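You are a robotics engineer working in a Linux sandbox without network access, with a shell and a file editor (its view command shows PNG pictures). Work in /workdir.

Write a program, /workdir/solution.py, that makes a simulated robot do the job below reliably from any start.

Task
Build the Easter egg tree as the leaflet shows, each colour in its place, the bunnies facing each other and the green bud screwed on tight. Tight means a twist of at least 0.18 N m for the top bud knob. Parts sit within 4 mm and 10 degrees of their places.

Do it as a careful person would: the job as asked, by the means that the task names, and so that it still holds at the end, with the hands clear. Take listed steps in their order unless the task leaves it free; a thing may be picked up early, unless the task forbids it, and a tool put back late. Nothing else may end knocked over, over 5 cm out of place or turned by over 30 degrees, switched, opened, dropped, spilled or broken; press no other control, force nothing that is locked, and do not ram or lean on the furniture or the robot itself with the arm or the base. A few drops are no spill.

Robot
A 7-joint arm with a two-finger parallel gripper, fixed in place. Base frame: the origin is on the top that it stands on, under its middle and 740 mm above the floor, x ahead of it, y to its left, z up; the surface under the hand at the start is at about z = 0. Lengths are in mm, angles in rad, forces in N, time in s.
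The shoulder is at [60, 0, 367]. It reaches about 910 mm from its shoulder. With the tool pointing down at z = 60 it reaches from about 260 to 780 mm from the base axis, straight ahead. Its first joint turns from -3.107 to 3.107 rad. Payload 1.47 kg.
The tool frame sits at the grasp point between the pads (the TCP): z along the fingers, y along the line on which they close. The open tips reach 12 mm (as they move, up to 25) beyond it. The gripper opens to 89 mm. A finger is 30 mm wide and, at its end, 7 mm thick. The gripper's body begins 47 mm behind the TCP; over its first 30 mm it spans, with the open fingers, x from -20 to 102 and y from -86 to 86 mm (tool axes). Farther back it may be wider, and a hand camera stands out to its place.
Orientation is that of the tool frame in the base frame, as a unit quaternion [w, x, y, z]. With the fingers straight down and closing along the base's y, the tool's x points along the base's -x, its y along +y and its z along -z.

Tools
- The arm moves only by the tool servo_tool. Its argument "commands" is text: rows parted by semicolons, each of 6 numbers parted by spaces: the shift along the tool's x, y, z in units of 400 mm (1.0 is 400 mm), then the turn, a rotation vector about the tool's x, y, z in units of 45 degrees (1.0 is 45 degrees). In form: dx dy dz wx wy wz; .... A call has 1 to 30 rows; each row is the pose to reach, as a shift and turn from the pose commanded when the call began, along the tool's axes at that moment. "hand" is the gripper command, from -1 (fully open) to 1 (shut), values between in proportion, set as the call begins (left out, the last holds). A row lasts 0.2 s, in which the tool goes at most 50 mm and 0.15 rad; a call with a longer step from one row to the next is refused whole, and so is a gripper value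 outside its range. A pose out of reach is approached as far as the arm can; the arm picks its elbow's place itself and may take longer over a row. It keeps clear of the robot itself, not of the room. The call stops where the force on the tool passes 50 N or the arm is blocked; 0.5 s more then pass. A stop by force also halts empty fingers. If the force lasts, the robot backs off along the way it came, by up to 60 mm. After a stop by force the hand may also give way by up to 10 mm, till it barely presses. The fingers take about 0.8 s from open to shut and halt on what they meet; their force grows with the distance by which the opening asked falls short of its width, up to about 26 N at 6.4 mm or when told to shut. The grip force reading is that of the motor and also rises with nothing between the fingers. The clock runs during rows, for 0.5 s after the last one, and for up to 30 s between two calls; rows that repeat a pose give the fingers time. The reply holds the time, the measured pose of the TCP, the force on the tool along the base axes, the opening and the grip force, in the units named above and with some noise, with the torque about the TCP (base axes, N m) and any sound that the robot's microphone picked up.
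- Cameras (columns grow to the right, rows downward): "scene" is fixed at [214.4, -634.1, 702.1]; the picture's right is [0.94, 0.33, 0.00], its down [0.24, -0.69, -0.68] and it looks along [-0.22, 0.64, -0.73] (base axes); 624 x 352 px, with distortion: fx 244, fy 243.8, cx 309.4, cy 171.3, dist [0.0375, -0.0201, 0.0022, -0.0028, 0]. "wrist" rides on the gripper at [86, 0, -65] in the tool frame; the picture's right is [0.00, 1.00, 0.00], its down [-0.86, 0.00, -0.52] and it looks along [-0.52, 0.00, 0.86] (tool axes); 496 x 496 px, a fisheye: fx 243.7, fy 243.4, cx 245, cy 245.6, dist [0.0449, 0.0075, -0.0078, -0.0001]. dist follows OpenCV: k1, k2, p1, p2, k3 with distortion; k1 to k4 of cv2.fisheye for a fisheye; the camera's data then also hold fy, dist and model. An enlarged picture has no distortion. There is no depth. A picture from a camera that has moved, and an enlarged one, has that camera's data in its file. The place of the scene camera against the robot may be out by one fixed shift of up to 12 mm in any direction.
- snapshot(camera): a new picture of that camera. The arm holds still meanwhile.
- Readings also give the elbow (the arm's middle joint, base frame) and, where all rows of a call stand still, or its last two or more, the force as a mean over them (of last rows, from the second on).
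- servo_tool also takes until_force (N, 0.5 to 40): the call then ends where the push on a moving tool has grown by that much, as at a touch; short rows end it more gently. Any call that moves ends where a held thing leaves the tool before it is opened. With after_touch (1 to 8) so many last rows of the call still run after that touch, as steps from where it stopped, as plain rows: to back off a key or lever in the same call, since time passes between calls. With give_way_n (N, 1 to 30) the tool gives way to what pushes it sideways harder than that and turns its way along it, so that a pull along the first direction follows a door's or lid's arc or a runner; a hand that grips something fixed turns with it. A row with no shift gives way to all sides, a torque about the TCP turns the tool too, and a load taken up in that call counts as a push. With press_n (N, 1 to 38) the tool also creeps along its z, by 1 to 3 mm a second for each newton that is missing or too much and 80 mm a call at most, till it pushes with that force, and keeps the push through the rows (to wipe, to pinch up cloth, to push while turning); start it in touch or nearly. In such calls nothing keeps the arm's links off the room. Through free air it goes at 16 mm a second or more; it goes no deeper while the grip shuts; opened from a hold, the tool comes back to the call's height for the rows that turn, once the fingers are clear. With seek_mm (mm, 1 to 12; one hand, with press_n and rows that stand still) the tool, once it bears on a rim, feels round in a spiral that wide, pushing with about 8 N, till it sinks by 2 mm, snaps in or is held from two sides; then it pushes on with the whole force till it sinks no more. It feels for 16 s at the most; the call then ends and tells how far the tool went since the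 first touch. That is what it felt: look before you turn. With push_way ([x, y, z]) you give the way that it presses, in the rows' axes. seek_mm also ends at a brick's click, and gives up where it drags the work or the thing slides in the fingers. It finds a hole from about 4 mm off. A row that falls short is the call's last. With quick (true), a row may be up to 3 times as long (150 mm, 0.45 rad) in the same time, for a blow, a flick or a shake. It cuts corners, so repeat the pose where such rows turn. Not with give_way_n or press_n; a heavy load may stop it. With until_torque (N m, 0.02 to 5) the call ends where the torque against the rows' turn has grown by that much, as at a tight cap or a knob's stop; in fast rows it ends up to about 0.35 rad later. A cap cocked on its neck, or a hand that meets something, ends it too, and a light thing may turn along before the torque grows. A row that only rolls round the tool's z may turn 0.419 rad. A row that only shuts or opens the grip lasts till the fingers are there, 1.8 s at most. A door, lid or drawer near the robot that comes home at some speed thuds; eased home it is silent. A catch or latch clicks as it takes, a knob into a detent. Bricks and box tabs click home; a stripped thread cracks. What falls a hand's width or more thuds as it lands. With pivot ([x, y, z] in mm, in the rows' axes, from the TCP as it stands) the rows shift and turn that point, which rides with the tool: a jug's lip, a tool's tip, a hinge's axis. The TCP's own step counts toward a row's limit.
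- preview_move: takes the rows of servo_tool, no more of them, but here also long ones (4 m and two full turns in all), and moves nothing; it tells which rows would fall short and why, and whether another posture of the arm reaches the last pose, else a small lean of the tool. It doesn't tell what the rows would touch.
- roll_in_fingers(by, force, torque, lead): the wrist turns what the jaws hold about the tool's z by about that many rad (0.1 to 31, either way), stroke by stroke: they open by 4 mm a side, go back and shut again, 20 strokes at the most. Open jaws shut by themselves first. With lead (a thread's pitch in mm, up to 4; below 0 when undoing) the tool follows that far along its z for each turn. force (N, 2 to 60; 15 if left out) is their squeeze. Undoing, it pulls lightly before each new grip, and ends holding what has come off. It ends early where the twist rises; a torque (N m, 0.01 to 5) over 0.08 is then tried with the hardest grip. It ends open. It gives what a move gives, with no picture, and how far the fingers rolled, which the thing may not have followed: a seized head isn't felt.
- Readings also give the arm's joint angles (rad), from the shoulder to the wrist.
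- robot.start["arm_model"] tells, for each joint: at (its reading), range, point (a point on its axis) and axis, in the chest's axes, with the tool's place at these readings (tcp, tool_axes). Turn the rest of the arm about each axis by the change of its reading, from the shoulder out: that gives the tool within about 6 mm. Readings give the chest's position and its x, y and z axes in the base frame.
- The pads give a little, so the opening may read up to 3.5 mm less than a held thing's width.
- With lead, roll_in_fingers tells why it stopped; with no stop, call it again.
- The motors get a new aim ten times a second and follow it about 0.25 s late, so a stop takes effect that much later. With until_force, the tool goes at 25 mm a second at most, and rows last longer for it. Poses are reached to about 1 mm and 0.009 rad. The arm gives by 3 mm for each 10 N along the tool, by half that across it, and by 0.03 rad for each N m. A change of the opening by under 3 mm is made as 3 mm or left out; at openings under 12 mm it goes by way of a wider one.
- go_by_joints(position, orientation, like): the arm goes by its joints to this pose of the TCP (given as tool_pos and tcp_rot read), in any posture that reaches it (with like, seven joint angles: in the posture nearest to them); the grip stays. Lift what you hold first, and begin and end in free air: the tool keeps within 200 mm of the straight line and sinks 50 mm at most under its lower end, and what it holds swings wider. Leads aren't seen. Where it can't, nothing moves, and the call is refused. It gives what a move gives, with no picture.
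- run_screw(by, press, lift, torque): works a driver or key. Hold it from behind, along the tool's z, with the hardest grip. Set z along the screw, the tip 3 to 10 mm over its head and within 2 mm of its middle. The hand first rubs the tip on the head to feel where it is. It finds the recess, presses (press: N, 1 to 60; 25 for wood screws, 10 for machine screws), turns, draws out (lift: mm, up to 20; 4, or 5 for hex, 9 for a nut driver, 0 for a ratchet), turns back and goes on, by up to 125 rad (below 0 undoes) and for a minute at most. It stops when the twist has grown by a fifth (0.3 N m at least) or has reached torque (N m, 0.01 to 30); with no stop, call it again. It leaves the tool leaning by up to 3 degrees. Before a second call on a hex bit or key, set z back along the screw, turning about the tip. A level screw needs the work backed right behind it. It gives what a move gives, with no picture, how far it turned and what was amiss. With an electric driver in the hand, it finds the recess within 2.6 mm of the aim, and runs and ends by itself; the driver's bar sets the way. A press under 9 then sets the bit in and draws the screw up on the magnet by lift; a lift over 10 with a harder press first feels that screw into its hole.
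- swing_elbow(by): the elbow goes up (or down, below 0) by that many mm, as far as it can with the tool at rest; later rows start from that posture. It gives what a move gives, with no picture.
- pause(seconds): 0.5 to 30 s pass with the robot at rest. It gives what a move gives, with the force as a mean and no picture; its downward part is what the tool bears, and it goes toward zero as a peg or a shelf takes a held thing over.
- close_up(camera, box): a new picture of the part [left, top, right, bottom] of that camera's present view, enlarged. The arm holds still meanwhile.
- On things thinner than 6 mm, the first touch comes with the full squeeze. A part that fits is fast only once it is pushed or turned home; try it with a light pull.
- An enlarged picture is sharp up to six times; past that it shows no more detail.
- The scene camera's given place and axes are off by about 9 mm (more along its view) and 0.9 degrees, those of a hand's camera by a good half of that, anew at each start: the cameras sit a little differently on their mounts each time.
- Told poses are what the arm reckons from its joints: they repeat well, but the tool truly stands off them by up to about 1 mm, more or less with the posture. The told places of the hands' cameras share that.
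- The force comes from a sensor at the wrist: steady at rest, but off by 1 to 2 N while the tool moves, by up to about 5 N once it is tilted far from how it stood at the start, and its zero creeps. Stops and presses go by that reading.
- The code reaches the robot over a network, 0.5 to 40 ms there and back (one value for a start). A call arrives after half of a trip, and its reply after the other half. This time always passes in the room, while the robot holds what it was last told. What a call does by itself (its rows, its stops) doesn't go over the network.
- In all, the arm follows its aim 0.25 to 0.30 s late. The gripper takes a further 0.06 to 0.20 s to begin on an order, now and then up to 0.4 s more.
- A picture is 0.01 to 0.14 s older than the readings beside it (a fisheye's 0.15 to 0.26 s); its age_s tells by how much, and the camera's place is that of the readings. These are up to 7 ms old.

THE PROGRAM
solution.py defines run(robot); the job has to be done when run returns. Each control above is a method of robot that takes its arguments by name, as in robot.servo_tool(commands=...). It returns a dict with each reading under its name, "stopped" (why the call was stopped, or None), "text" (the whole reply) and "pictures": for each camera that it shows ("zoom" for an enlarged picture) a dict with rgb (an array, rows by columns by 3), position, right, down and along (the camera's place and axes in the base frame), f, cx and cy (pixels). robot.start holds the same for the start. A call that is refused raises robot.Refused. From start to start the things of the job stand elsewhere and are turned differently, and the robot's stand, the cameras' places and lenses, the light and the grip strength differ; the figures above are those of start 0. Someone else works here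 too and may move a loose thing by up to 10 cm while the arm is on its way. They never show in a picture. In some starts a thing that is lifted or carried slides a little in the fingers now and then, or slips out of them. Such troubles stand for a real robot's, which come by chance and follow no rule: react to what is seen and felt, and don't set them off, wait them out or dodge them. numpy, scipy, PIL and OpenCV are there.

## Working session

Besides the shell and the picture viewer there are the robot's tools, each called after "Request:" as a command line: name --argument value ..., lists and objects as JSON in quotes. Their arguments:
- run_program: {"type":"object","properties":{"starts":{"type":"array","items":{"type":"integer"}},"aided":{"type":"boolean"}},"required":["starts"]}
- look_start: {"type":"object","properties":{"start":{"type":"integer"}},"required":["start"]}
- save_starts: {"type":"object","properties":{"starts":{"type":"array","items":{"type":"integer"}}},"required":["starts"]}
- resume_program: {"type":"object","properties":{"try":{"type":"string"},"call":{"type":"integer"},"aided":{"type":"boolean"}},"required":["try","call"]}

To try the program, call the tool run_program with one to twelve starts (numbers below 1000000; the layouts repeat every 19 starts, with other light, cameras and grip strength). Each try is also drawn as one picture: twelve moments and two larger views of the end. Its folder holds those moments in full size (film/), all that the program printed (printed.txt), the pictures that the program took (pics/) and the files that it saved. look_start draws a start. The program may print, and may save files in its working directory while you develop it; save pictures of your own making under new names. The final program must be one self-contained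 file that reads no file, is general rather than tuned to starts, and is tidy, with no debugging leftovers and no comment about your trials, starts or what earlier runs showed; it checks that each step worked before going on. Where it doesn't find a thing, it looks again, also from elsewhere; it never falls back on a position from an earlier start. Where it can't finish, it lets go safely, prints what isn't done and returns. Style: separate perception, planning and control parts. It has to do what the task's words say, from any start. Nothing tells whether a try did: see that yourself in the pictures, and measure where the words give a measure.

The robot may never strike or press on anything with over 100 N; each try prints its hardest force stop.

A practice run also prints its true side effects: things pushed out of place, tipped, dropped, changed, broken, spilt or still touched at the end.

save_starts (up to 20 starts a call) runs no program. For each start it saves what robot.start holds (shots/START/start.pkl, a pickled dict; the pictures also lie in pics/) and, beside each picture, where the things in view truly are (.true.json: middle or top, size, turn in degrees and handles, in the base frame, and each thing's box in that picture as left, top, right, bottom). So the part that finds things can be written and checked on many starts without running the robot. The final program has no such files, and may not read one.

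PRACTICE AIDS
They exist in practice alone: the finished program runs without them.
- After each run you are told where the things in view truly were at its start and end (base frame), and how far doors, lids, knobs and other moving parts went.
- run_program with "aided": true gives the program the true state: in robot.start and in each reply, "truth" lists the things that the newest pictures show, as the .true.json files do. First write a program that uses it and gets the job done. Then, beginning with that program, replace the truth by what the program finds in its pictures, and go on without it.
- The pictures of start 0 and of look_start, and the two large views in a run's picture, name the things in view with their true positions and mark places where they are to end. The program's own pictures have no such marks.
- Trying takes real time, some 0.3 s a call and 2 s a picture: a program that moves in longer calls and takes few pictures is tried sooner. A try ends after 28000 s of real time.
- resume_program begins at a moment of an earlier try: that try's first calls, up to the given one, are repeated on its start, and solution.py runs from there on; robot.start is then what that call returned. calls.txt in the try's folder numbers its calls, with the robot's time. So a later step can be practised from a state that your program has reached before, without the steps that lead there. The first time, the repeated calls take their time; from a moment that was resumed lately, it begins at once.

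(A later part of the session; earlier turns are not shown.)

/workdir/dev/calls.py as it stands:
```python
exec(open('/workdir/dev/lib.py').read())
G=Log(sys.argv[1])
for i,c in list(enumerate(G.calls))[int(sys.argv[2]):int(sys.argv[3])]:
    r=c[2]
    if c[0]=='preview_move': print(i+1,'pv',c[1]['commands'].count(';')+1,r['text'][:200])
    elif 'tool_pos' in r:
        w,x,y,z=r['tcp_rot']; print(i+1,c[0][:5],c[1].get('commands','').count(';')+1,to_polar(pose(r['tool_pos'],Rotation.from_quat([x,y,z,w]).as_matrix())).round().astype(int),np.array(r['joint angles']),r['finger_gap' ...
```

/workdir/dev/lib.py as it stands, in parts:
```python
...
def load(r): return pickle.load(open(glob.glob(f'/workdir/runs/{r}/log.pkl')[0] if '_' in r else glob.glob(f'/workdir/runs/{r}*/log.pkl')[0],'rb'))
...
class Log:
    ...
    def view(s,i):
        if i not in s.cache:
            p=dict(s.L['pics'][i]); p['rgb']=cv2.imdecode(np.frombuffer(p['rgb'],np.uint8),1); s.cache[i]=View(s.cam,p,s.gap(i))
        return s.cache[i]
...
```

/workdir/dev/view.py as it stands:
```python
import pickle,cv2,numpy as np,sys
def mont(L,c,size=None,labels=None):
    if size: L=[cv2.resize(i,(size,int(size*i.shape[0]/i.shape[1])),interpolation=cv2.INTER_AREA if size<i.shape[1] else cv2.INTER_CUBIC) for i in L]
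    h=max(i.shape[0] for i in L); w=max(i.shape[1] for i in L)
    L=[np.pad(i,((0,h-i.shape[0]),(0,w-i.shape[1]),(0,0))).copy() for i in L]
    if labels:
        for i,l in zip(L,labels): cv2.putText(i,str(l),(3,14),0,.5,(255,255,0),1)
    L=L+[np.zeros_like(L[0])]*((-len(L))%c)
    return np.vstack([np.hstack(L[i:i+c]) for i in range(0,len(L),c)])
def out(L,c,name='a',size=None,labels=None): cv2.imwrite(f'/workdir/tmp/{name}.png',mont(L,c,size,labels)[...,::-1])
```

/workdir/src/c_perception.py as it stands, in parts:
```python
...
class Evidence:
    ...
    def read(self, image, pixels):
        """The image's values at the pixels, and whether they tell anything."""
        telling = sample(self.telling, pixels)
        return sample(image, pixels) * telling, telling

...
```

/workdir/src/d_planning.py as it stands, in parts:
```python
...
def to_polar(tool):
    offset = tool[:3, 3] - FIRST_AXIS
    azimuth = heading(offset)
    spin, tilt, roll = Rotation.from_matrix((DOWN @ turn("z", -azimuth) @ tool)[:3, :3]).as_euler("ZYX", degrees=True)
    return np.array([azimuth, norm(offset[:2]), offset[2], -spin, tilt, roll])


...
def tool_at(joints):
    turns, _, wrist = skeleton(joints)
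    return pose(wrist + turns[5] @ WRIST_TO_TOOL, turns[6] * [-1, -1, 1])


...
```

```bash
cd /workdir; for s in 16 18 1 6 7 15; do dev/n 052_start$s | grep -v "roll_in_fingers None\|feel 7 True\|LOOKED"; done
```

```text
== 052_start16
[72] CUT 12 of 14 [-0.5 -1.7 -0.   2.9 -0.   1.4  0. ] !
[129] PUT DOWN blue egg
[286] plan short sleeve  c12.4 hold (0, 0, 15) [ 69 438  26 111  63] [ -25  238   49 -113   63] !
[302] ODD ['out of reach, approached as far as the arm can: row 6 (row 6: joint 5, 7 at its end (1 is at the shoulder); short by 3.0 mm and 0.035 rad)']
[305] TROUBLE in command a move was refused: it found no way there; nothing moved
[351] SLID long branch 2.7 mm 0.4 deg s0.85
[594]  #237 track_stand stand [ 2.   2.5 -0.8  0.  -0.   0.1] s0.87 !
[749]  #303 track_stand stand [-1.8  1.8 -0.2  0.1 -0.  -0.1] s0.88 !
[790] PUT DOWN bud
[826] roll_in_fingers the arm has no room for the strokes [ 268.9 -107.8  219.7] 0.0 .
[827] roll_in_fingers the arm has no room for the strokes [ 268.9 -107.8  219.8] 0.0 .
[840] twist 0.000 grip 25.2
[841] roll_in_fingers the arm has no room for the strokes [ 268.9 -108.   219.7] 0.0 .
[854] twist -0.008 grip 25.3
[855] roll_in_fingers the arm has no room for the strokes [ 268.9 -108.   219.7] 0.0 .
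[868] twist 0.002 grip 26.0
[870] TROUBLE in build a move fell short
[1007] CUT 11 of 14 [-0.2 -1.7 -0.1  2.9 -0.2  1.5  0.2] !
== 052_start18
[102] MOVE STAND [0. 0.] -12.0 !
[245] SLID white bunny 3.5 mm 3.5 deg s0.78
[275] TROUBLE in insert the white bunny found no way in
[285] PUT DOWN white bunny
[450] plan short sleeve  c13.2 hold (0, 0, 15) [ 96 293  26 114  63] [ -1 227  49 135  63] !
[725] feel 9 True [281.2   9.8 107.7] [-0.5  1.4  0.6] !
[925] plan bud LYING c13.1 hold (0, 0, 27) [ 14 377  30 137 -33] [  42  403   31 -102   55] !
[949] PUT DOWN bud
[982] roll_in_fingers the twist at the wrist rose to the torque asked for [280.3   4.9 213.6] 7.61 .
[983] roll_in_fingers the twist at the wrist rose to the torque asked for [280.4   4.8 213.6] 0.157 .
[996] twist 0.241 grip 28.1
[1010] twist 0.266 grip 28.4
[1080] SLID purple egg 0.6 mm 3.8 deg s0.88
== 052_start1
[100] MOVE STAND [44.  0.] 12.0 !
[213] TROUBLE in command the white bunny has slipped out of the hand
[313] PUT DOWN long sleeve
[322] plan white bunny LYING c20.5 hold (-4.1, 2.5, 22.5) [-17 451  27  21  12] [ 41 412  28 -37  12] !
[336] SLID white bunny 2.1 mm 6.6 deg s0.73
[345] PUT DOWN white bunny
[368] SLID white bunny 1.7 mm 4.7 deg s0.83
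[373] PUT DOWN white bunny
[488] PUT DOWN short sleeve
[492] plan short sleeve  c12.3 hold (0, 0, 15) [-102  282   27  102   63] [-27 309  49 107  63] !
[513]  #262 track_stand stand [-2.2 -1.3  0.4 -0.   0.   0.2] s0.97 !
[582]  #280 locate pink egg [ 0.  0. -0. -0. -0.  0.] s0.00 !
[582] TROUBLE in take the pink egg is not where it was
[805]  #419 track_stand stand [ 3.   0.1 -0.3  0.  -0.   0.3] s0.96 !
[854] SLID medium branch 4.4 mm 4.0 deg s0.87
[930]  #462 track_stand stand [-0.6 -0.5 -0.4 -0.  -0.1  0.1] s0.61 !
[933]  #468 track_stand stand [ 0.1  0.1 -0.   0.  -0.   0.1] s0.70 !
[1040] SLID bud 0.7 mm 3.0 deg s0.89
[1045] PUT DOWN bud
[1085] roll_in_fingers the twist at the wrist rose to the torque asked for [ 338.  -130.6  216.4] 1.484 .
[1086] roll_in_fingers the twist at the wrist rose to the torque asked for [ 338.  -130.6  216.3] 0.297 .
[1099] twist 0.378 grip 28.3
[1183] branch short branch [-0.2  0.2 -0.5  0.1  0.7 -1.5] s0.43 !
== 052_start15
[254] plan short sleeve  c12.7 hold (0, 0, 15) [ 62 497  27 -92  63] [ 10 408  50 -88  63] !
[548] TROUBLE in command a move was refused: it found no way there; nothing moved
[549] TROUBLE in command a move was refused: it found no way there; nothing moved
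[749] PUT DOWN bud
[784] roll_in_fingers the twist at the wrist rose to the torque asked for [463.5  57.6 215. ] 3.002 .
[785] roll_in_fingers the twist at the wrist rose to the torque asked for [463.9  57.9 215. ] 0.157 .
[798] twist 0.279 grip 28.1
== 052_start16
[72] CUT 12 of 14 [-0.5 -1.7 -0.   2.9 -0.   1.4  0. ] !
[129] PUT DOWN blue egg
[286] plan short sleeve  c12.4 hold (0, 0, 15) [ 69 438  26 111  63] [ -25  238   49 -113   63] !
[302] ODD ['out of reach, approached as far as the arm can: row 6 (row 6: joint 5, 7 at its end (1 is at the shoulder); short by 3.0 mm and 0.035 rad)']
[305] TROUBLE in command a move was refused: it found no way there; nothing moved
[351] SLID long branch 2.7 mm 0.4 deg s0.85
[594]  #237 track_stand stand [ 2.   2.5 -0.8  0.  -0.   0.1] s0.87 !
[749]  #303 track_stand stand [-1.8  1.8 -0.2  0.1 -0.  -0.1] s0.88 !
[790] PUT DOWN bud
[826] roll_in_fingers the arm has no room for the strokes [ 268.9 -107.8  219.7] 0.0 .
[827] roll_in_fingers the arm has no room for the strokes [ 268.9 -107.8  219.8] 0.0 .
[840] twist 0.000 grip 25.2
[841] roll_in_fingers the arm has no room for the strokes [ 268.9 -108.   219.7] 0.0 .
[854] twist -0.008 grip 25.3
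[855] roll_in_fingers the arm has no room for the strokes [ 268.9 -108.   219.7] 0.0 .
[868] twist 0.002 grip 26.0
[870] TROUBLE in build a move fell short
[1007] CUT 11 of 14 [-0.2 -1.7 -0.1  2.9 -0.2  1.5  0.2] !
== 052_start18
[102] MOVE STAND [0. 0.] -12.0 !
[245] SLID white bunny 3.5 mm 3.5 deg s0.78
[275] TROUBLE in insert the white bunny found no way in
[285] PUT DOWN white bunny
[450] plan short sleeve  c13.2 hold (0, 0, 15) [ 96 293  26 114  63] [ -1 227  49 135  63] !
[725] feel 9 True [281.2   9.8 107.7] [-0.5  1.4  0.6] !
[925] plan bud LYING c13.1 hold (0, 0, 27) [ 14 377  30 137 -33] [  42  403   31 -102   55] !
[949] PUT DOWN bud
[982] roll_in_fingers the twist at the wrist rose to the torque asked for [280.3   4.9 213.6] 7.61 .
[983] roll_in_fingers the twist at the wrist rose to the torque asked for [280.4   4.8 213.6] 0.157 .
[996] twist 0.241 grip 28.1
[1010] twist 0.266 grip 28.4
[1080] SLID purple egg 0.6 mm 3.8 deg s0.88
== 052_start6
[122]  #59 track_stand stand [ 0.9 -0.6 -0.3  0.  -0.   0.2] s0.09 !
[123] TROUBLE in build the stand is not where it was
[132] PUT DOWN tulip
[185]  #62 track_stand stand [-1.1  0.9  0.2 -0.   0.   0.5] s0.06 !
[212] PUT DOWN blue egg
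[361] plan short sleeve  c14.2 hold (0, 0, 15) [ 59 606  27 -59  63] [-12 260  50 119  63] !
[429]  #191 track_stand stand [ 1.5  0.6 -2.4  0.  -0.1  0.5] s0.93 !
[822] plan bud LYING c13.1 hold (0, 0, 27) [ 10 385  32  88 -35] [-12 433  31 102  55] !
[846] PUT DOWN bud
[882] roll_in_fingers the twist at the wrist rose to the torque asked for [310.3 -46.8 213. ] 8.098 .
[896] twist 0.276 grip 24.4
[1017]  #431 track_stand stand [ 1.6  1.3 -1.9  0.   0.1 -0.3] s0.84 !
== 052_start7
[267] plan short sleeve  c13.1 hold (0, 0, 15) [ 67 604  27  68  63] [ 21 333  49 117  63] !
[274] CUT 9 of 18 [ 2.3 -0.3 -1.8  2.5 -1.5  0.   1.1] !
[276] CUT 3 of 12 [ 3.  -0.7 -2.4  2.1 -1.8 -0.4  0.7] !
[278] CUT 1 of 10 [ 3.1 -0.9 -2.3  1.8 -2.6 -0.4  1.3] !
[280] CUT 1 of 9 [ 3.1 -1.1 -2.1  1.6 -3.1 -0.5  1.7] !
[318] feel 7 False [370.4 118.1  49.2] [0.4 2.7 3.3] !
[536] SLID long sleeve 1.2 mm 4.7 deg s0.76
[591] feel 9 True [403.2 127.9 132.3] [-1.4  1.5  1.1] !
[774] PUT DOWN bud
[799] PUT DOWN bud
[835] roll_in_fingers the twist at the wrist rose to the torque asked for [363.1 125.6 213.8] 1.868 .
[836] roll_in_fingers the twist at the wrist rose to the torque asked for [363.2 126.3 213.5] 0.279 .
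[849] twist 0.220 grip 28.2
[850] roll_in_fingers the twist at the wrist rose to the torque asked for [363.7 125.7 213.3] 0.244 .
[863] twist 0.240 grip 28.3
[864] roll_in_fingers the twist at the wrist rose to the torque asked for [364.6 126.2 213. ] 0.227 .
[877] twist 0.331 grip 28.2
== 052_start15
[254] plan short sleeve  c12.7 hold (0, 0, 15) [ 62 497  27 -92  63] [ 10 408  50 -88  63] !
[548] TROUBLE in command a move was refused: it found no way there; nothing moved
[549] TROUBLE in command a move was refused: it found no way there; nothing moved
[749] PUT DOWN bud
[784] roll_in_fingers the twist at the wrist rose to the torque asked for [463.5  57.6 215. ] 3.002 .
[785] roll_in_fingers the twist at the wrist rose to the torque asked for [463.9  57.9 215. ] 0.157 .
[798] twist 0.279 grip 28.1
```

```bash
cd /workdir; grep -h "roll_in\|plan bud\|sits bud\|home" runs/052_start1/notes.txt | tail -12 | cut -c1-140;  grep -h "plan bud" runs/05[02]*/notes.txt | grep -v LYING | cut -c1-120; python3 dev/calls.py 052_start16 818 830; python3 dev/calls.py 052_start16 866 872; python3 - <<'EOF'
exec(open('/workdir/dev/lib.py').read())
G=Log('052_start16'); print(G.calls[825][2]['text']); print(G.calls[869][2]['text'][:300]); print({(p['rgb'].__len__()//100000,p.get('model')) for p in G.L['pics']}, G.view(2).size)
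for r in sorted(glob.glob('/workdir/runs/0[345]*/log.pkl')):
    C=pickle.load(open(r,'rb'))['calls']
    for i,c in enumerate(C):
        if c[0]=='roll_in_fingers':
            j=[x[2]['joint angles'] for x in C[:i] if 'joint angles' in x[2]][-1]
            print(r.split('/')[3],to_polar(tool_at(np.array(j))).round(),j,c[2]['fingers rolled'],c[2].get('strokes'),c[2]['joint angles'][6]); break
EOF
```

```text
[1049] plan bud  c0.9 hold (0, 0, 27) [ 15 400  33   0   0] [-25 307 211  75   0] 
[1077] home [1.3 0.1 7.8] 
[1083] roll_in_fingers None [ 337.2 -130.2  219.1] 20.001 .
[1084] roll_in_fingers None [ 338.  -130.8  216.3] 16.232 .
[1085] roll_in_fingers the twist at the wrist rose to the torque asked for [ 338.  -130.6  216.4] 1.484 .
[1086] roll_in_fingers the twist at the wrist rose to the torque asked for [ 338.  -130.6  216.3] 0.297 .
[1103]  #517 sits bud [-0.5 -0.4 -0.7  0.4  0.4  0. ] s0.90 
[1103]  #518 sits bud [-0.6 -0.4 -0.6  0.5  0.6  0. ] s0.92 
[1135] home [-0.4  0.4  1.4] 
[1179] home [ 0.7 -0.2  1.7] 
[1217]  #591 sits bud [-0.4 -0.6  0.3 -0.2 -0.4 -0. ] s0.87 
[1217]  #592 sits bud [-0.6 -1.   0.4  0.2 -0.6 -0. ] s0.89 
[801] plan bud  c0.9 hold (0, 0, 27) [ 65 400  33  -5   0] [ 11 217 212  76   0] 
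[817] plan bud  c0.2 hold (0, 0, 27) [-20 490  33   5   0] [-14 231 212 -81   0] 
[765] plan bud  c3.5 hold (0, 0, 27) [ 95 400  33  25   0] [ 35 270 212  55   0] 
[784] plan bud  c0.0 hold (0, 0, 27) [ 80 580  33  -5   0] [ 56 388 212  34   0] 
[797] plan bud  c0.0 hold (0, 0, 27) [ 70 430  33   5   0] [ 38 299 213  20   0] 
[1049] plan bud  c0.9 hold (0, 0, 27) [ 15 400  33   0   0] [-25 307 211  75   0] 
[753] plan bud  c1.1 hold (0, 0, 27) [ 40 407  33   5   0] [  8 409 213  34   0] 
[794] plan bud  c1.3 hold (0, 0, 27) [ 50 400  33  -5   0] [-27 234 212 -81   0] 
[953] plan bud  c1.1 hold (0, 0, 27) [ 40 400  33   5   0] [  1 220 212  88   0] 
[850] plan bud  c0.4 hold (0, 0, 27) [-10 430  33  -5   0] [-11 255 212  88   0] 
[803] plan bud  c0.9 hold (0, 0, 27) [ 85 400  33   5   0] [ 23 328 212  71   0] 
819 servo 3 [-28 236 230 -80  -1   0] [-0.78 -0.78  0.31  2.95  0.28  0.97  1.17] 30.8 [0.7, -0.1, 0.1] 
820 servo 4 [-28 235 230 -80  -1   1] [-0.77 -0.8   0.3   2.96  0.29  0.97  1.16] 30.8 [0.6, -0.2, -0.2] 
821 servo 4 [-28 235 230 -80  -1   0] [-0.77 -0.79  0.3   2.95  0.28  0.97  1.16] 30.8 [0.5, -0.4, -0.2] 
822 servo 4 [-28 235 230 -80  -1   0] [-0.78 -0.79  0.33  2.96  0.3   0.97  1.16] 30.8 [0.7, -0.2, 0.2] 
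823 servo 10 [-27 235 221 -80  -1   0] [-0.78 -0.77  0.34  2.97  0.3   0.93  1.16] 30.8 [3.9, 1.7, -0.3] stopped in row 9: the force on the tool changed by as much as was asked; the commanded pose now lies on the row's line, as far along as the tool got
824 roll_ 1 [-27 235 222 109   1   0] [ 0.51 -1.26 -1.02  2.89 -0.96  1.39 -1.14] 45.2 [0.3, -0.1, -0.1] 
825 roll_ 1 [ -27  235  220 -171   -1    0] [-0.53 -0.76  0.06  2.99  0.06  0.89  2.93] 45.2 [0.5, 0.1, 0.0] 
826 roll_ 1 [-27 235 220 164  -1   0] [-0.93 -0.84  0.52  2.98  0.47  0.96  3.06] 30.8 [0.9, 0.0, 0.3] the arm has no room for the strokes
827 roll_ 1 [-27 235 220 164  -1   0] [-0.93 -0.84  0.52  2.98  0.47  0.96  3.06] 30.8 [0.9, -0.1, 0.2] the arm has no room for the strokes
828 servo 2 [-27 235 220 164  -1   0] [-0.93 -0.84  0.52  2.98  0.47  0.96  3.06] 30.8 [1.1, 0.0, 0.2] 
829 servo 2 [-27 235 220 164  -1   0] [-0.93 -0.84  0.52  2.98  0.47  0.96  3.06] 30.8 [1.2, 0.0, 0.3] 
830 servo 2 [-27 235 220 164  -1   0] [-0.93 -0.84  0.52  2.98  0.47  0.96  3.06] 30.8 [1.2, 0.0, 0.3] 
867 servo 1 [-27 235 220 164  -1   0] [-0.93 -0.84  0.53  2.98  0.47  0.96  3.06] 30.8 [0.8, 0.0, 0.1] 
868 servo 3 [-27 235 220 164  -1   0] [-0.93 -0.84  0.53  2.98  0.47  0.96  3.06] 31.3 [0.5, 0.0, -0.1] 
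869 servo 3 [-27 235 220 164  -1   0] [-0.93 -0.84  0.53  2.98  0.47  0.96  3.06] 31.3 [0.7, -0.2, -0.3] 
870 servo 8 [-27 235 220 164  -1   0] [-0.93 -0.84  0.53  2.98  0.47  0.96  3.06] 31.3 [0.6, -0.1, -0.3] 
871 servo 3 [-27 235 220 164  -1   0] [-0.93 -0.84  0.53  2.98  0.47  0.96  3.06] 88.7 [0.7, -0.1, -0.2] 
872 pv 5 every row is in reach
clock: 1294.6
tool_pos: [268.9, -107.8, 219.7]
tcp_rot: [0.01, 0.366, 0.931, -0.002]
contact_force: [0.9, 0.0, 0.3]
ft_torque: [0.03, 0.11, 0.02]
finger_gap: 30.8
grip_force: 24.7
joint angles: [-0.925, -0.838, 0.524, 2.976, 0.469, 0.963, 3.061]
elbow: [-32.1, 164.6, 596.9]
chest position: [-0.0, -0.1, 367.0]
chest axes: [[1.0, 0.0, 0.0], [0.0, 1.0, 0.0], [0.0, 0.0, 1.0]]
fingers rolled: 0.0
strokes: 3
stopped: the arm has no room for the strokes
clock: 1400.4
tool_pos: [268.9, -108.0, 219.6]
tcp_rot: [0.01, 0.366, 0.93, -0.002]
contact_force: [0.6, -0.1, -0.3]
ft_torque: [0.03, 0.08, 0.03]
finger_gap: 31.3
grip_force: 0.1
joint angles: [-0.925, -0.84, 0.525, 2.978, 0.471, 0.963, 3.063]
elbow: [-32.1, 165.9, 596.9]
out of reach, approached a
{(2, 'fisheye'), (2, None), (3, None), (3, 'fisheye')} [496 496]
035_start1 [-30. 265. 220.  69.  -1.   0.] [0.613, -1.182, -1.101, 2.787, -1.004, 1.377, -0.389] 20.001 7 2.773
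036_start2 [ 24. 260. 221. -29.  -1.   0.] [0.787, -0.634, -0.419, 2.883, -0.302, 0.888, 0.733] 18.5 7 2.929
037_start3 [ 10. 212. 221. -88.  -0.  -0.] [0.0, -0.878, 0.204, 3.03, 0.194, 0.993, 1.377] 17.279 7 2.731
037_start4 [-46. 244. 220. -88.  -1.  -0.] [-0.785, -0.682, -0.042, 2.95, -0.016, 0.876, 1.543] 13.544 5 0.162
047_start11 [ 23. 275. 221.  69.  -0.  -0.] [0.716, -0.56, -0.335, 2.855, -0.248, 0.833, -1.004] 17.104 6 2.948
047_start5 [ 25. 266. 221.  59.  -0.   0.] [0.375, -0.572, 0.061, 2.882, 0.044, 0.836, -1.07] 16.93 6 2.904
049_start10 [-38. 255. 221. -76.  -0.   0.] [-0.672, -0.627, -0.003, 2.916, 0.009, 0.853, 1.309] 17.977 6 3.061
049_start14 [ 42. 308. 220.  51.  -1.   0.] [1.136, -0.415, -0.408, 2.745, -0.237, 0.805, -0.698] 19.897 7 2.932
050_start12 [ 11. 216. 220.  76.  -1.   0.] [0.421, -0.848, -0.244, 3.016, -0.241, 0.984, -1.129] 19.565 7 2.262
050_start13 [-14. 231. 220. -80.  -1.   0.] [-0.562, -0.789, 0.344, 2.979, 0.328, 0.948, 1.133] 12.828 5 -0.899
050_start17 [ 35. 270. 221.  55.  -1.  -0.] [1.168, -0.637, -0.59, 2.848, -0.449, 0.904, -0.609] 19.897 7 2.812
050_start8 [ 56. 389. 219.  34.  -1.   0.] [1.417, -0.103, -0.435, 2.48, -0.07, 0.768, -0.539] 18.85 7 2.527
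050_start9 [ 38. 300. 221.  19.  -1.  -0.] [1.285, -0.501, -0.642, 2.754, -0.4, 0.859, -0.024] 19.373 7 2.953
052_start1 [-25. 306. 220.  76.   0.   1.] [-0.817, -0.417, 0.394, 2.751, 0.223, 0.801, -1.492] 20.001 7 2.67
052_start15 [  8. 409. 221.  34.  -1.   0.] [0.787, -0.045, -0.641, 2.41, -0.047, 0.78, -0.56] 18.85 7 2.546
052_start16 [-27. 235. 220. -80.  -1.   0.] [-0.778, -0.768, 0.337, 2.971, 0.305, 0.93, 1.157] 12.409 5 -1.138
052_start18 [  1. 220. 220.  88.  -1.   0.] [0.272, -0.843, -0.286, 3.009, -0.271, 0.977, -1.321] 16.93 6 2.613
052_start6 [-11. 255. 221.  88.  -1.   1.] [-0.571, -0.667, 0.44, 2.899, 0.321, 0.899, -1.775] 14.137 6 0.07
052_start7 [ 22. 328. 221.  71.  -1.  -0.] [0.106, -0.326, 0.298, 2.691, 0.122, 0.768, -1.325] 20.001 7 2.838
```

```bash
cd /workdir; ls; ls src dev; wc -l src/*; free -m; nproc
```

```text
dev
pics
runs
shots
solution.py
src
start0
tmp
dev:
P8.pkl
base.py
calls.py
ed.py
elbow.py
h_drop.py
h_four.py
h_pv.py
h_stand.py
kin.py
lib.py
m1.py
m2.py
m3.py
m4.py
m5.py
make.py
meas.py
n
oracle_test.py
oracle_test2.py
shapefit.py
show.py
suffix.py
survey_test.py
t_cal.py
t_col.py
t_det.py
t_find.py
t_plan.py
truth.py
view.py
vis0.py

src:
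a_geometry.py
b_kit.py
c_perception.py
d_planning.py
e_control.py
f_job.py
   172 src/a_geometry.py
   188 src/b_kit.py
   731 src/c_perception.py
   657 src/d_planning.py
   228 src/e_control.py
   411 src/f_job.py
  2387 total
               total        used        free      shared  buff/cache   available
Mem:            3984         351         645          13        3221        3633
Swap:              0           0           0
2
```

```bash
cd /workdir; cat src/f_job.py
```

```text
# ======================================================================================
# The job
# ======================================================================================

SURVEY_RINGS = ((350, 400, 90, 31), (420, 330, -90, 31), (380, 330, 0, 10), (350, 380, 120, 50))  # radius, height, spin, tilt
STAND_TOUR = ((0, 31, 45), (80, 58, 30), (90, 5, 15), (0, 0, 15), (-90, 5, 15), (-80, 58, 15))  # spin, tilt and gap
PECKS = [*circle(0.9, n=6), *circle(1.8, n=10)]


def require(condition, complaint):
    if not condition:
        raise Trouble(complaint)


class Job:
    """Looks, takes each part, seats it and checks it, in the order of the leaflet."""

    SETBACKS_IN_A_ROW, SETBACKS_IN_ALL = 8, 30

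    def __init__(self, robot):
        self.arm, self.scene, self.steps = Arm(robot), Scene(), leaflet_steps()
        self.setbacks, self.chance = 0, np.random.default_rng(0)
        self.doubtful, self.bud_is_tight, self.reserved = [], False, None

    def space(self, without=None):
        return Space(self.scene.things(without), self.scene.table, self.reserved)

    def missing(self):
        return [step for step in self.steps if step not in self.scene.built]

    # ---- Looking round --------------------------------------------------------------------------

    def survey(self, radius, height, spin, tilt):
        """Views of the whole workplace, from a ring high above it."""
        arm, views = self.arm, []
        azimuth, reach, _, *attitude = arm.polar
        if not self.scene.stand:
            arm.try_sweep([np.r_[azimuth, reach, height, attitude], np.r_[azimuth, radius, height, attitude]])
        if not arm.held:
            arm.set_gap(WIDEST_GAP)
        stops = [(-105, -90)] * (spin > 0) + [(azimuth, spin) for azimuth in np.linspace(-116, 100, 10)]
        for azimuth, spin in stops[::-1 if azimuth > 0 else 1]:
            place = np.array([azimuth, radius, height, spin, tilt, 0])
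            if arm.try_travel(self.space(), from_polar(place)) if self.scene.stand else arm.try_sweep([place]):
                views += [arm.wide_view(), arm.enlarged_view((160, 215), 90), arm.enlarged_view((330, 215), 90)]
        require(views, "there is no place to look from")
        return views

    def tour(self, points):
        """Goes round the stand; at each stop, gives a wide view and one of these points of the stand's frame."""
        arm, frame = self.arm, self.scene.stand.pose
        for spin, tilt, gap in STAND_TOUR:
            if arm.try_travel(self.space(), viewpoint(apply(frame, (0, 0, 70)), 340, spin, tilt)):
                arm.set_gap(gap)
                yield [arm.wide_view(), arm.view_of(apply(frame, points))]

    def calibrate(self):
        arm, stand_views, finger_views = self.arm, [], []
        for views in self.tour(STAND.points):
            stand_views += views
            if arm.polar[4] > 20:
                tips = [(x, side * (arm.gap / 2 + 7), 8) for x in (-15, 15) for side in (-1, 1)]
                finger_views.append(arm.view_of(apply(arm.tool, tips)))
        require(len(stand_views) >= 6 and self.scene.calibrate(stand_views, finger_views), "the camera could not be calibrated")
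        arm.camera.calibrated = True

    def look_closer(self, centre, radius):
        """Views of a patch of the table from nearby, on several sides."""
        for spin, tilt in ((0, 25), (85, 5), (-85, 5)):
            if self.arm.try_travel(self.space(), viewpoint(centre, 220 + radius, spin, tilt)):
                yield self.arm.view_of(np.c_[circle(radius + 15, n=8), np.zeros(8)] + centre)

    def look_round(self):
        """Finds the stand, what is built on it and the parts that are still needed."""
        arm, scene, held = self.arm, self.scene, self.arm.held
        views = self.survey(*SURVEY_RINGS[0])
        if self.setbacks > 1 and scene.stand:
            views += self.survey(*SURVEY_RINGS[1 + self.setbacks % 3])
        wood = wood_colour([view.image for view in views if not view.wide])
        if wood is not None and not arm.camera.calibrated:
            arm.camera.wood = wood
        require(scene.find_fixtures(views), "the stand or the leaflet is not to be seen")
        if not arm.camera.calibrated:
            self.calibrate()
        self.doubtful = scene.doubts(views)
        kinds = [step.kind for step in self.missing() + self.doubtful]
        if held:
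            kinds.remove(held.kind)
        closer = [view for site in scene.find_loose(views, kinds) for view in self.look_closer(*site)]
        if closer:
            scene.find_loose(views + closer, kinds)
        for step in self.doubtful:
            at_large = [part.kind for part in scene.loose + [held] * bool(held)].count(step.kind)
            if at_large > [other.kind for other in self.missing()].count(step.kind):
                del scene.built[step]

    def close_views(self, kind, frame):
        """Views of a part that is near the hand; of a branch, the middle is enlarged."""
        if kind in BRANCHES:
            return [self.arm.wide_view(), self.arm.view_of(apply(frame, kind.points.clip(-22, 22)))]
        return [self.arm.view_of(apply(frame, kind.points))]

    # ---- Taking and carrying --------------------------------------------------------------------

    def choose(self, options):
        """The cheapest of the transfers that the arm can really reach, or None; after setbacks, others get a turn."""
        if options:
            self.arm.unwind(self.space())
        for option in sorted(options, key=lambda option: option.cost + self.chance.uniform(0, 2 * self.setbacks))[:25]:
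            ends = [(option.way_out, option.start @ option.grasp), (UP, option.goal @ option.grasp)]
            if all(self.arm.can_follow([to_polar(pose(way * 100) @ tool), to_polar(tool)]) for way, tool in ends):
                return option
        return None

    def take(self, transfer):
        """Looks closely at the part, grips it and lifts it."""
        arm, scene, part, hold = self.arm, self.scene, transfer.part, transfer.hold
        name, part.pose = part.kind.name, transfer.start
        arm.set_gap(transfer.opening)
        grasp = part.pose @ transfer.grasp
        arm.travel(self.space(), pose(transfer.way_out * HOVER) @ grasp, then=[grasp])
        views = [arm.wide_view(), arm.view_of(apply(part.pose, part.kind.points))]
        require(scene.locate(part, views, 6).support() > 0.5, f"the {name} is not where it was")
        require(self.setbacks or not scene.intruded(views[0], part.centre), f"something new lies near the {name}")
        grasp = part.pose @ transfer.grasp
        require(self.space(part).clearance(grasp, arm.gap) > 0.5, f"there is no room round the {name}")
        with arm.way_back():
            arm.settle_at(pose(transfer.way_out * HOVER * 0.8) @ grasp)
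            arm.line_to(grasp, 5, until_force=4)
            views += self.close_views(part.kind, part.pose)
            require(scene.locate(part, views, 1).support(views[-1:]) > 0.5, f"the {name} has moved")
            in_hand = inv(arm.tool) @ part.pose
            arm.set_gap(hold.width - 8)
            require(abs(arm.gap - hold.width + 1.5) < 3.5, f"the {name} is not between the fingers")
        scene.loose.remove(part)
        arm.held = Thing(part.kind, shift(0, -apply(in_hand, hold.point)[1], 0) @ in_hand, True)
        arm.grip_gap, arm.release_gap = arm.gap, arm.gap + hold.overhang + 10
        arm.line_to(pose(transfer.way_out * HOVER * 0.6) @ arm.tool, 5)
        self.check_grip(play=0.25)

    def check_grip(self, views=None, play=0.02):
        """Finds how the part sits in the hand."""
        arm, held = self.arm, self.arm.held
        views = views or self.close_views(held.kind, arm.tool @ held.pose)
        require(self.scene.track_held(held, views, play) > 0.4, f"the {held.kind.name} has shifted in the hand")

    def carry(self, goal, rise):
        """Brings the held part to a place that is rise above goal."""
        tool = goal @ inv(self.arm.held.pose)
        self.arm.travel(self.space(), shift(0, 0, rise) @ tool, then=[tool])

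    def let_go(self, rise):
        """Opens the hand a little and lifts it clear."""
        self.arm.set_gap(self.arm.release_gap if self.arm.held else self.arm.gap)
        self.arm.held = None
        self.arm.line_to(shift(0, 0, rise) @ self.arm.tool, 8)

    def put_down(self, goal):
        """Sets the held part down on the table."""
        arm, held = self.arm, self.arm.held
        self.carry(goal, 40)
        with contextlib.suppress(Trouble):
            self.check_grip()
        require(self.setbacks > 2 or not self.scene.intruded(arm.wide_view(), goal[:3, 3]), "the spot is not free")
        with arm.way_back():
            arm.line_to(shift(0, 0, 20) @ goal @ inv(held.pose), 6, until_force=4)
            require(arm.feel(-UP, [2.0] * 7 + [1.0] * 20, 2.5), "the table was not felt")
        if goal[2, 2] > 0.9:
            goal = shift(*goal[:2, 3]) @ turn("z", heading(goal[:2, 0]))
        self.scene.loose.append(Thing(held.kind, goal))
        self.let_go(50)

    def free_hand(self):
        """Puts down what is in the hand, if anything, on a roomy spot."""
        arm, held = self.arm, self.arm.held
        if held:
            goals = resting_places(self.space(), held, arm.tool[:3, 3], arm.gap, arm.release_gap)
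            require(goals, f"there is no room for the {held.kind.name}")
            self.put_down(goals[max(self.setbacks - 1, 0) % len(goals)])

    # ---- Making way -----------------------------------------------------------------------------

    def set_aside(self, part, places):
        """Moves a part to the first of the places (lists of poses on the table) that it can; returns whether it did."""
        for goals in places:
            transfer = goals and self.choose(transfers(self.space(part), part, goals, 40, TABLE_TILTS))
            if transfer:
                self.take(transfer)
                self.put_down(transfer.goal)
                return True
        return False

    def stand_aside(self, part):
        """Stands a part on a roomy spot; failing that, lays it where it is easy to stand up. Returns whether it did."""
        space = self.space(part)
        spots = space.free_spots(part.kind, part.centre)
        leans = (0,) if part.upright else LEANS
        return (self.set_aside(part, (waiting_poses(part.kind, spot, lean) for lean in leans for spot in spots))
                or not part.upright and self.set_aside(part, (lying_poses(space, part, spot) for spot in spots)))

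    def clear_out(self, balls, parts):
        """Moves those of the parts that are among these balls away; returns whether it moved any."""
        self.reserved = balls
        try:
            return sum(self.stand_aside(part) for part in in_the_way(parts, balls)) > 0
        finally:
            self.reserved = None

    def clear_way(self, ways, parts):
        """Moves parts away from one of the ways (cost, the tool's pose, its opening); returns whether it moved any."""
        rooms = [(cost, np.r_[arm_balls(tool, gap), moved_balls(shift(0, 0, 40) @ tool, HOUSING_BALLS)])
                 for cost, tool, gap in cheapest(ways, 30)]
        rooms = [(cost + 4 * count, balls) for cost, balls in rooms if (count := len(in_the_way(parts, balls)))]
        return any(self.clear_out(balls, parts) for _, balls in cheapest(rooms, 6))

    def make_way(self, step, parts):
        """Clears the way to a seat, or puts one of the parts where it is easier to take, or clears the way to one."""
        scene, seat = self.scene, self.scene.seat(step)
        bare = Space(scene.fixtures(), scene.table)
        if not seatings(self.space(), step, seat):
            return self.clear_way(seatings(bare, step, seat), scene.loose)
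        return (any(self.set_aside(part, relay_places(self.space(part), part, step, seat)) if part.upright
                    else self.stand_aside(part) for part in parts)
                or any(self.clear_way(pickings(bare, part), [other for other in scene.loose if other is not part])
                       for part in parts))

    def place_stand(self):
        """Where the stand is awkward to work at, takes it by its post and sets it down at a better place nearby."""
        arm, scene = self.arm, self.scene
        move = stand_move(scene, self.steps, max(7 - 3 * self.setbacks, 0))
        if not move:
            return
        goal, grasp = move
        path = stand_sweep(scene.stand.pose, goal)
        self.clear_out(path, scene.loose)
        require(not in_the_way(scene.loose, path), "something is in the stand's way")
        arm.set_gap(30)
        arm.travel(self.space(), shift(0, 0, HOVER) @ scene.stand.pose @ grasp, then=[scene.stand.pose @ grasp])
        self.check_stand()
        try:
            arm.line_to(scene.stand.pose @ grasp, 5, until_force=4)
            arm.set_gap(0)
            require(abs(arm.gap - POST_WIDTH) < 3, "the post is not between the fingers")
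            arm.line_to(shift(0, 0, 9) @ arm.tool, 2)
            arm.line_to(shift(0, 0, 9) @ goal @ grasp, 4, until_force=8)
            arm.line_to(goal @ grasp, 2)
        finally:
            arm.set_gap(30)
            frame = arm.tool @ inv(grasp)
            scene.move_stand(shift(*frame[:2, 3], scene.stand.pose[2, 3]) @ turn("z", heading(frame[:2, 0])))
            self.let_go(HOVER)
        self.check_stand()

    def check_stand(self):
        """Finds the stand anew from above its post."""
        post = apply(self.scene.stand.pose, [(*POST, STAND_TOP), (*POST, STUD_TOP)])
        views = [self.arm.wide_view(), self.arm.view_of(post)]
        require(self.scene.track_stand(views, 4) > 0.5, "the stand is not where it should be")

    # ---- Seating --------------------------------------------------------------------------------

    def line_up(self, step, symmetry):
        """Looks closely at the held part and its place, and brings the one just over the other."""
        arm, scene, held, views = self.arm, self.scene, self.arm.held, []

        def over(height, aside=0):
            return scene.seat(step) @ shift(0, 0, step.depth + height) @ symmetry @ inv(held.pose) @ shift(0, aside, 0)

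        # A branch hides the post from the camera, so the post is looked at from both sides.
        for station in ((15, 45), (15, -45)) if held.kind in BRANCHES else ((30, 0), (9, 0)):
            if not station[1] or self.space().clearance(over(*station), arm.gap, arm.load) > 5:
                arm.line_to(over(*station), 8)
                mouth = apply(scene.seat(step), [(x, y, step.depth + z) for x, y in circle(18, n=6) for z in (-25, 0)])
                part = apply(arm.tool @ held.pose, held.kind.points.clip(-22, [22, 22, 80]))
                views += [arm.wide_view(), arm.view_of(np.r_[mouth, part])]
                self.check_grip(views[-2:])
                require(scene.track_stand(views, 2) > 0.4, "the stand is not where it was")
                require(not step.support or scene.track_branch(step.support, views) > 0.4, "the branch is not where it was")
                require(min(self.space().clearance(over(height), arm.gap) for height in np.arange(-step.depth, 10, 10)) > 0,
                        f"the {held.kind.name} sits too badly in the hand")
        arm.line_to(over(9), 8)
        arm.settle_at(over(3))

    def insert(self, step):
        """Lowers the held part home by feel; where it meets a rim, it tries again a little to each side."""
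        arm, seat = self.arm, self.scene.seat(step)
        up, aligned, pecks = seat[:3, 2], arm.tool, iter(PECKS)
        # A branch rocks on the post, so an egg is home only once its end is no higher than level.
        home = min(seat[2, 3], (self.scene.stand.pose @ step.seat)[2, 3]) + THREAD_LENGTH * (step.kind is BUD)
        last_rim = seat[2, 3] + step.depth if not step.on_post or step.kind is BUD else POST_TOP

        def level():
            return (arm.tool @ arm.held.pose)[2, 3]

        force = 3
        while force < 12:
            levels = [level()]
            while levels[-1] > home - 3:
                levels.append(levels[-1] - (4 if home + 9 < levels[-1] < last_rim - 6 else 1.2))
            arm.feel(-up, -np.diff(levels), force)
            if force == 7 and level() > home + 3:
                with contextlib.suppress(Trouble):
                    self.check_grip(play=0.5)
            if level() < home + (1.8 if force < 7 else 3):
                return
            if level() < last_rim - 3.5 or force < 5:
                force += 2
            else:
                peck = next(pecks, None)
                require(peck is not None, f"the {step.kind.name} found no way in")
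                lifted = pose(up * 2.5) @ arm.tool
                arm.follow([lifted, pose(up * (lifted[2, 3] - aligned[2, 3]) + [*peck, 0]) @ aligned])
        raise Trouble(f"the {step.kind.name} is stuck on its way home")

    def tighten(self, upright):
        """Screws the bud down from the pose upright of the hand, and measures how tight it is."""
        arm = self.arm
        arm.held, miss = None, to_vector(inv(upright) @ arm.tool)
        if norm(miss[:2]) > 1.2 or abs(miss[2]) > 4 or np.degrees(norm(miss[3:5])) > 2:
            arm.set_gap(arm.gap + 10)
            arm.settle_at(upright)
        for _ in range(4):
            if arm.command("roll_in_fingers", by=20, force=15, torque=TIGHT_TORQUE, lead=THREAD_LEAD):
                break
        twists = []
        while len(twists) < 3 and max(twists, default=0) < 1.4 * TIGHT_TORQUE:
            arm.command("roll_in_fingers", by=1.5, force=60, torque=2 * TIGHT_TORQUE)
            twists.append(arm.twist())
        return max(twists) > 1.1 * TIGHT_TORQUE

    def seat(self, step, transfer):
        """Lines the held part up with its place, lowers it by feel, lets go of it and looks at it."""
        arm, scene = self.arm, self.scene
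        symmetry = inv(scene.seat(step)) @ transfer.goal
        self.carry(transfer.goal, step.depth + 30)
        with arm.way_back():
            self.line_up(step, symmetry)
            with arm.way_back():
                self.insert(step)
        scene.built[step] = Thing(step.kind, scene.seat(step))
        if step.kind is BUD:
            self.bud_is_tight = self.tighten(scene.seat(step) @ shift(0, 0, THREAD_LENGTH) @ symmetry @ transfer.grasp)
        self.let_go(step.depth + 30 if step.on_post else 45)
        views = [arm.wide_view(), arm.view_of(apply(scene.seat(step), step.kind.points))]
        if step.support:
            scene.track_branch(step.support, views)
        require(scene.sits(step, views) is not False, f"the {step.kind.name} does not sit at its place")

    # ---- The whole ------------------------------------------------------------------------------

    def build(self, step):
        name, seat = step.kind.name, self.scene.seat(step)
        for _ in range(5):
            parts = [part for part in self.scene.loose if part.kind is step.kind]
            require(parts, f"no {name} is to be seen")
            transfer = self.choose([option for part in parts for option in step_transfers(self.space(part), part, step, seat)])
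            if transfer:
                self.take(transfer)
                self.seat(step, transfer)
                return
            require(self.make_way(step, parts), f"no {name} can be brought to its place")
        raise Trouble(f"there is no way to bring the {name} to its place")

    def inspect(self):
        """Looks at the finished tree from all round."""
        corners = [(x, y, z) for x in (-130, 130) for y in (-70, 110) for z in (0, 200)]
        views = [view for views in self.tour(corners) for view in views]
        require(views and self.scene.track_stand(views, 3) > 0.4, "the tree is not where it was")
        self.doubtful = self.scene.doubts(views)
        require(not self.doubtful, "not seen at their places: " + ", ".join(step.kind.name for step in self.doubtful))

    def work(self):
        with contextlib.suppress(Trouble):
            self.free_hand()
        self.look_round()
        self.free_hand()
        self.place_stand()
        for part in hemmed_in(self.scene, self.steps):
            self.stand_aside(part)
        while self.missing():
            self.build(self.missing()[0])
            self.setbacks = 0
        self.inspect()

    def finish(self):
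        """Leaves the hand empty and high above the table, and tells what is not done."""
        with contextlib.suppress(Trouble):
            self.free_hand()
            if self.scene.stand:
                self.arm.unwind(self.space())
        undone = [step.kind.name for step in self.steps if step in self.missing() + self.doubtful]
        undone += ["tightening the bud"] * (not self.bud_is_tight)
        print("Not done: " + ", ".join(undone) if undone else "The tree is built and the bud is tight.")

    def run(self):
        for _ in range(self.SETBACKS_IN_ALL):
            try:
                self.work()
                break
            except Trouble as trouble:
                print(f"Setback: {trouble}.")
                self.setbacks += 1
                if self.setbacks == self.SETBACKS_IN_A_ROW:
                    break
        self.finish()


def run(robot):
    Job(robot).run()
```

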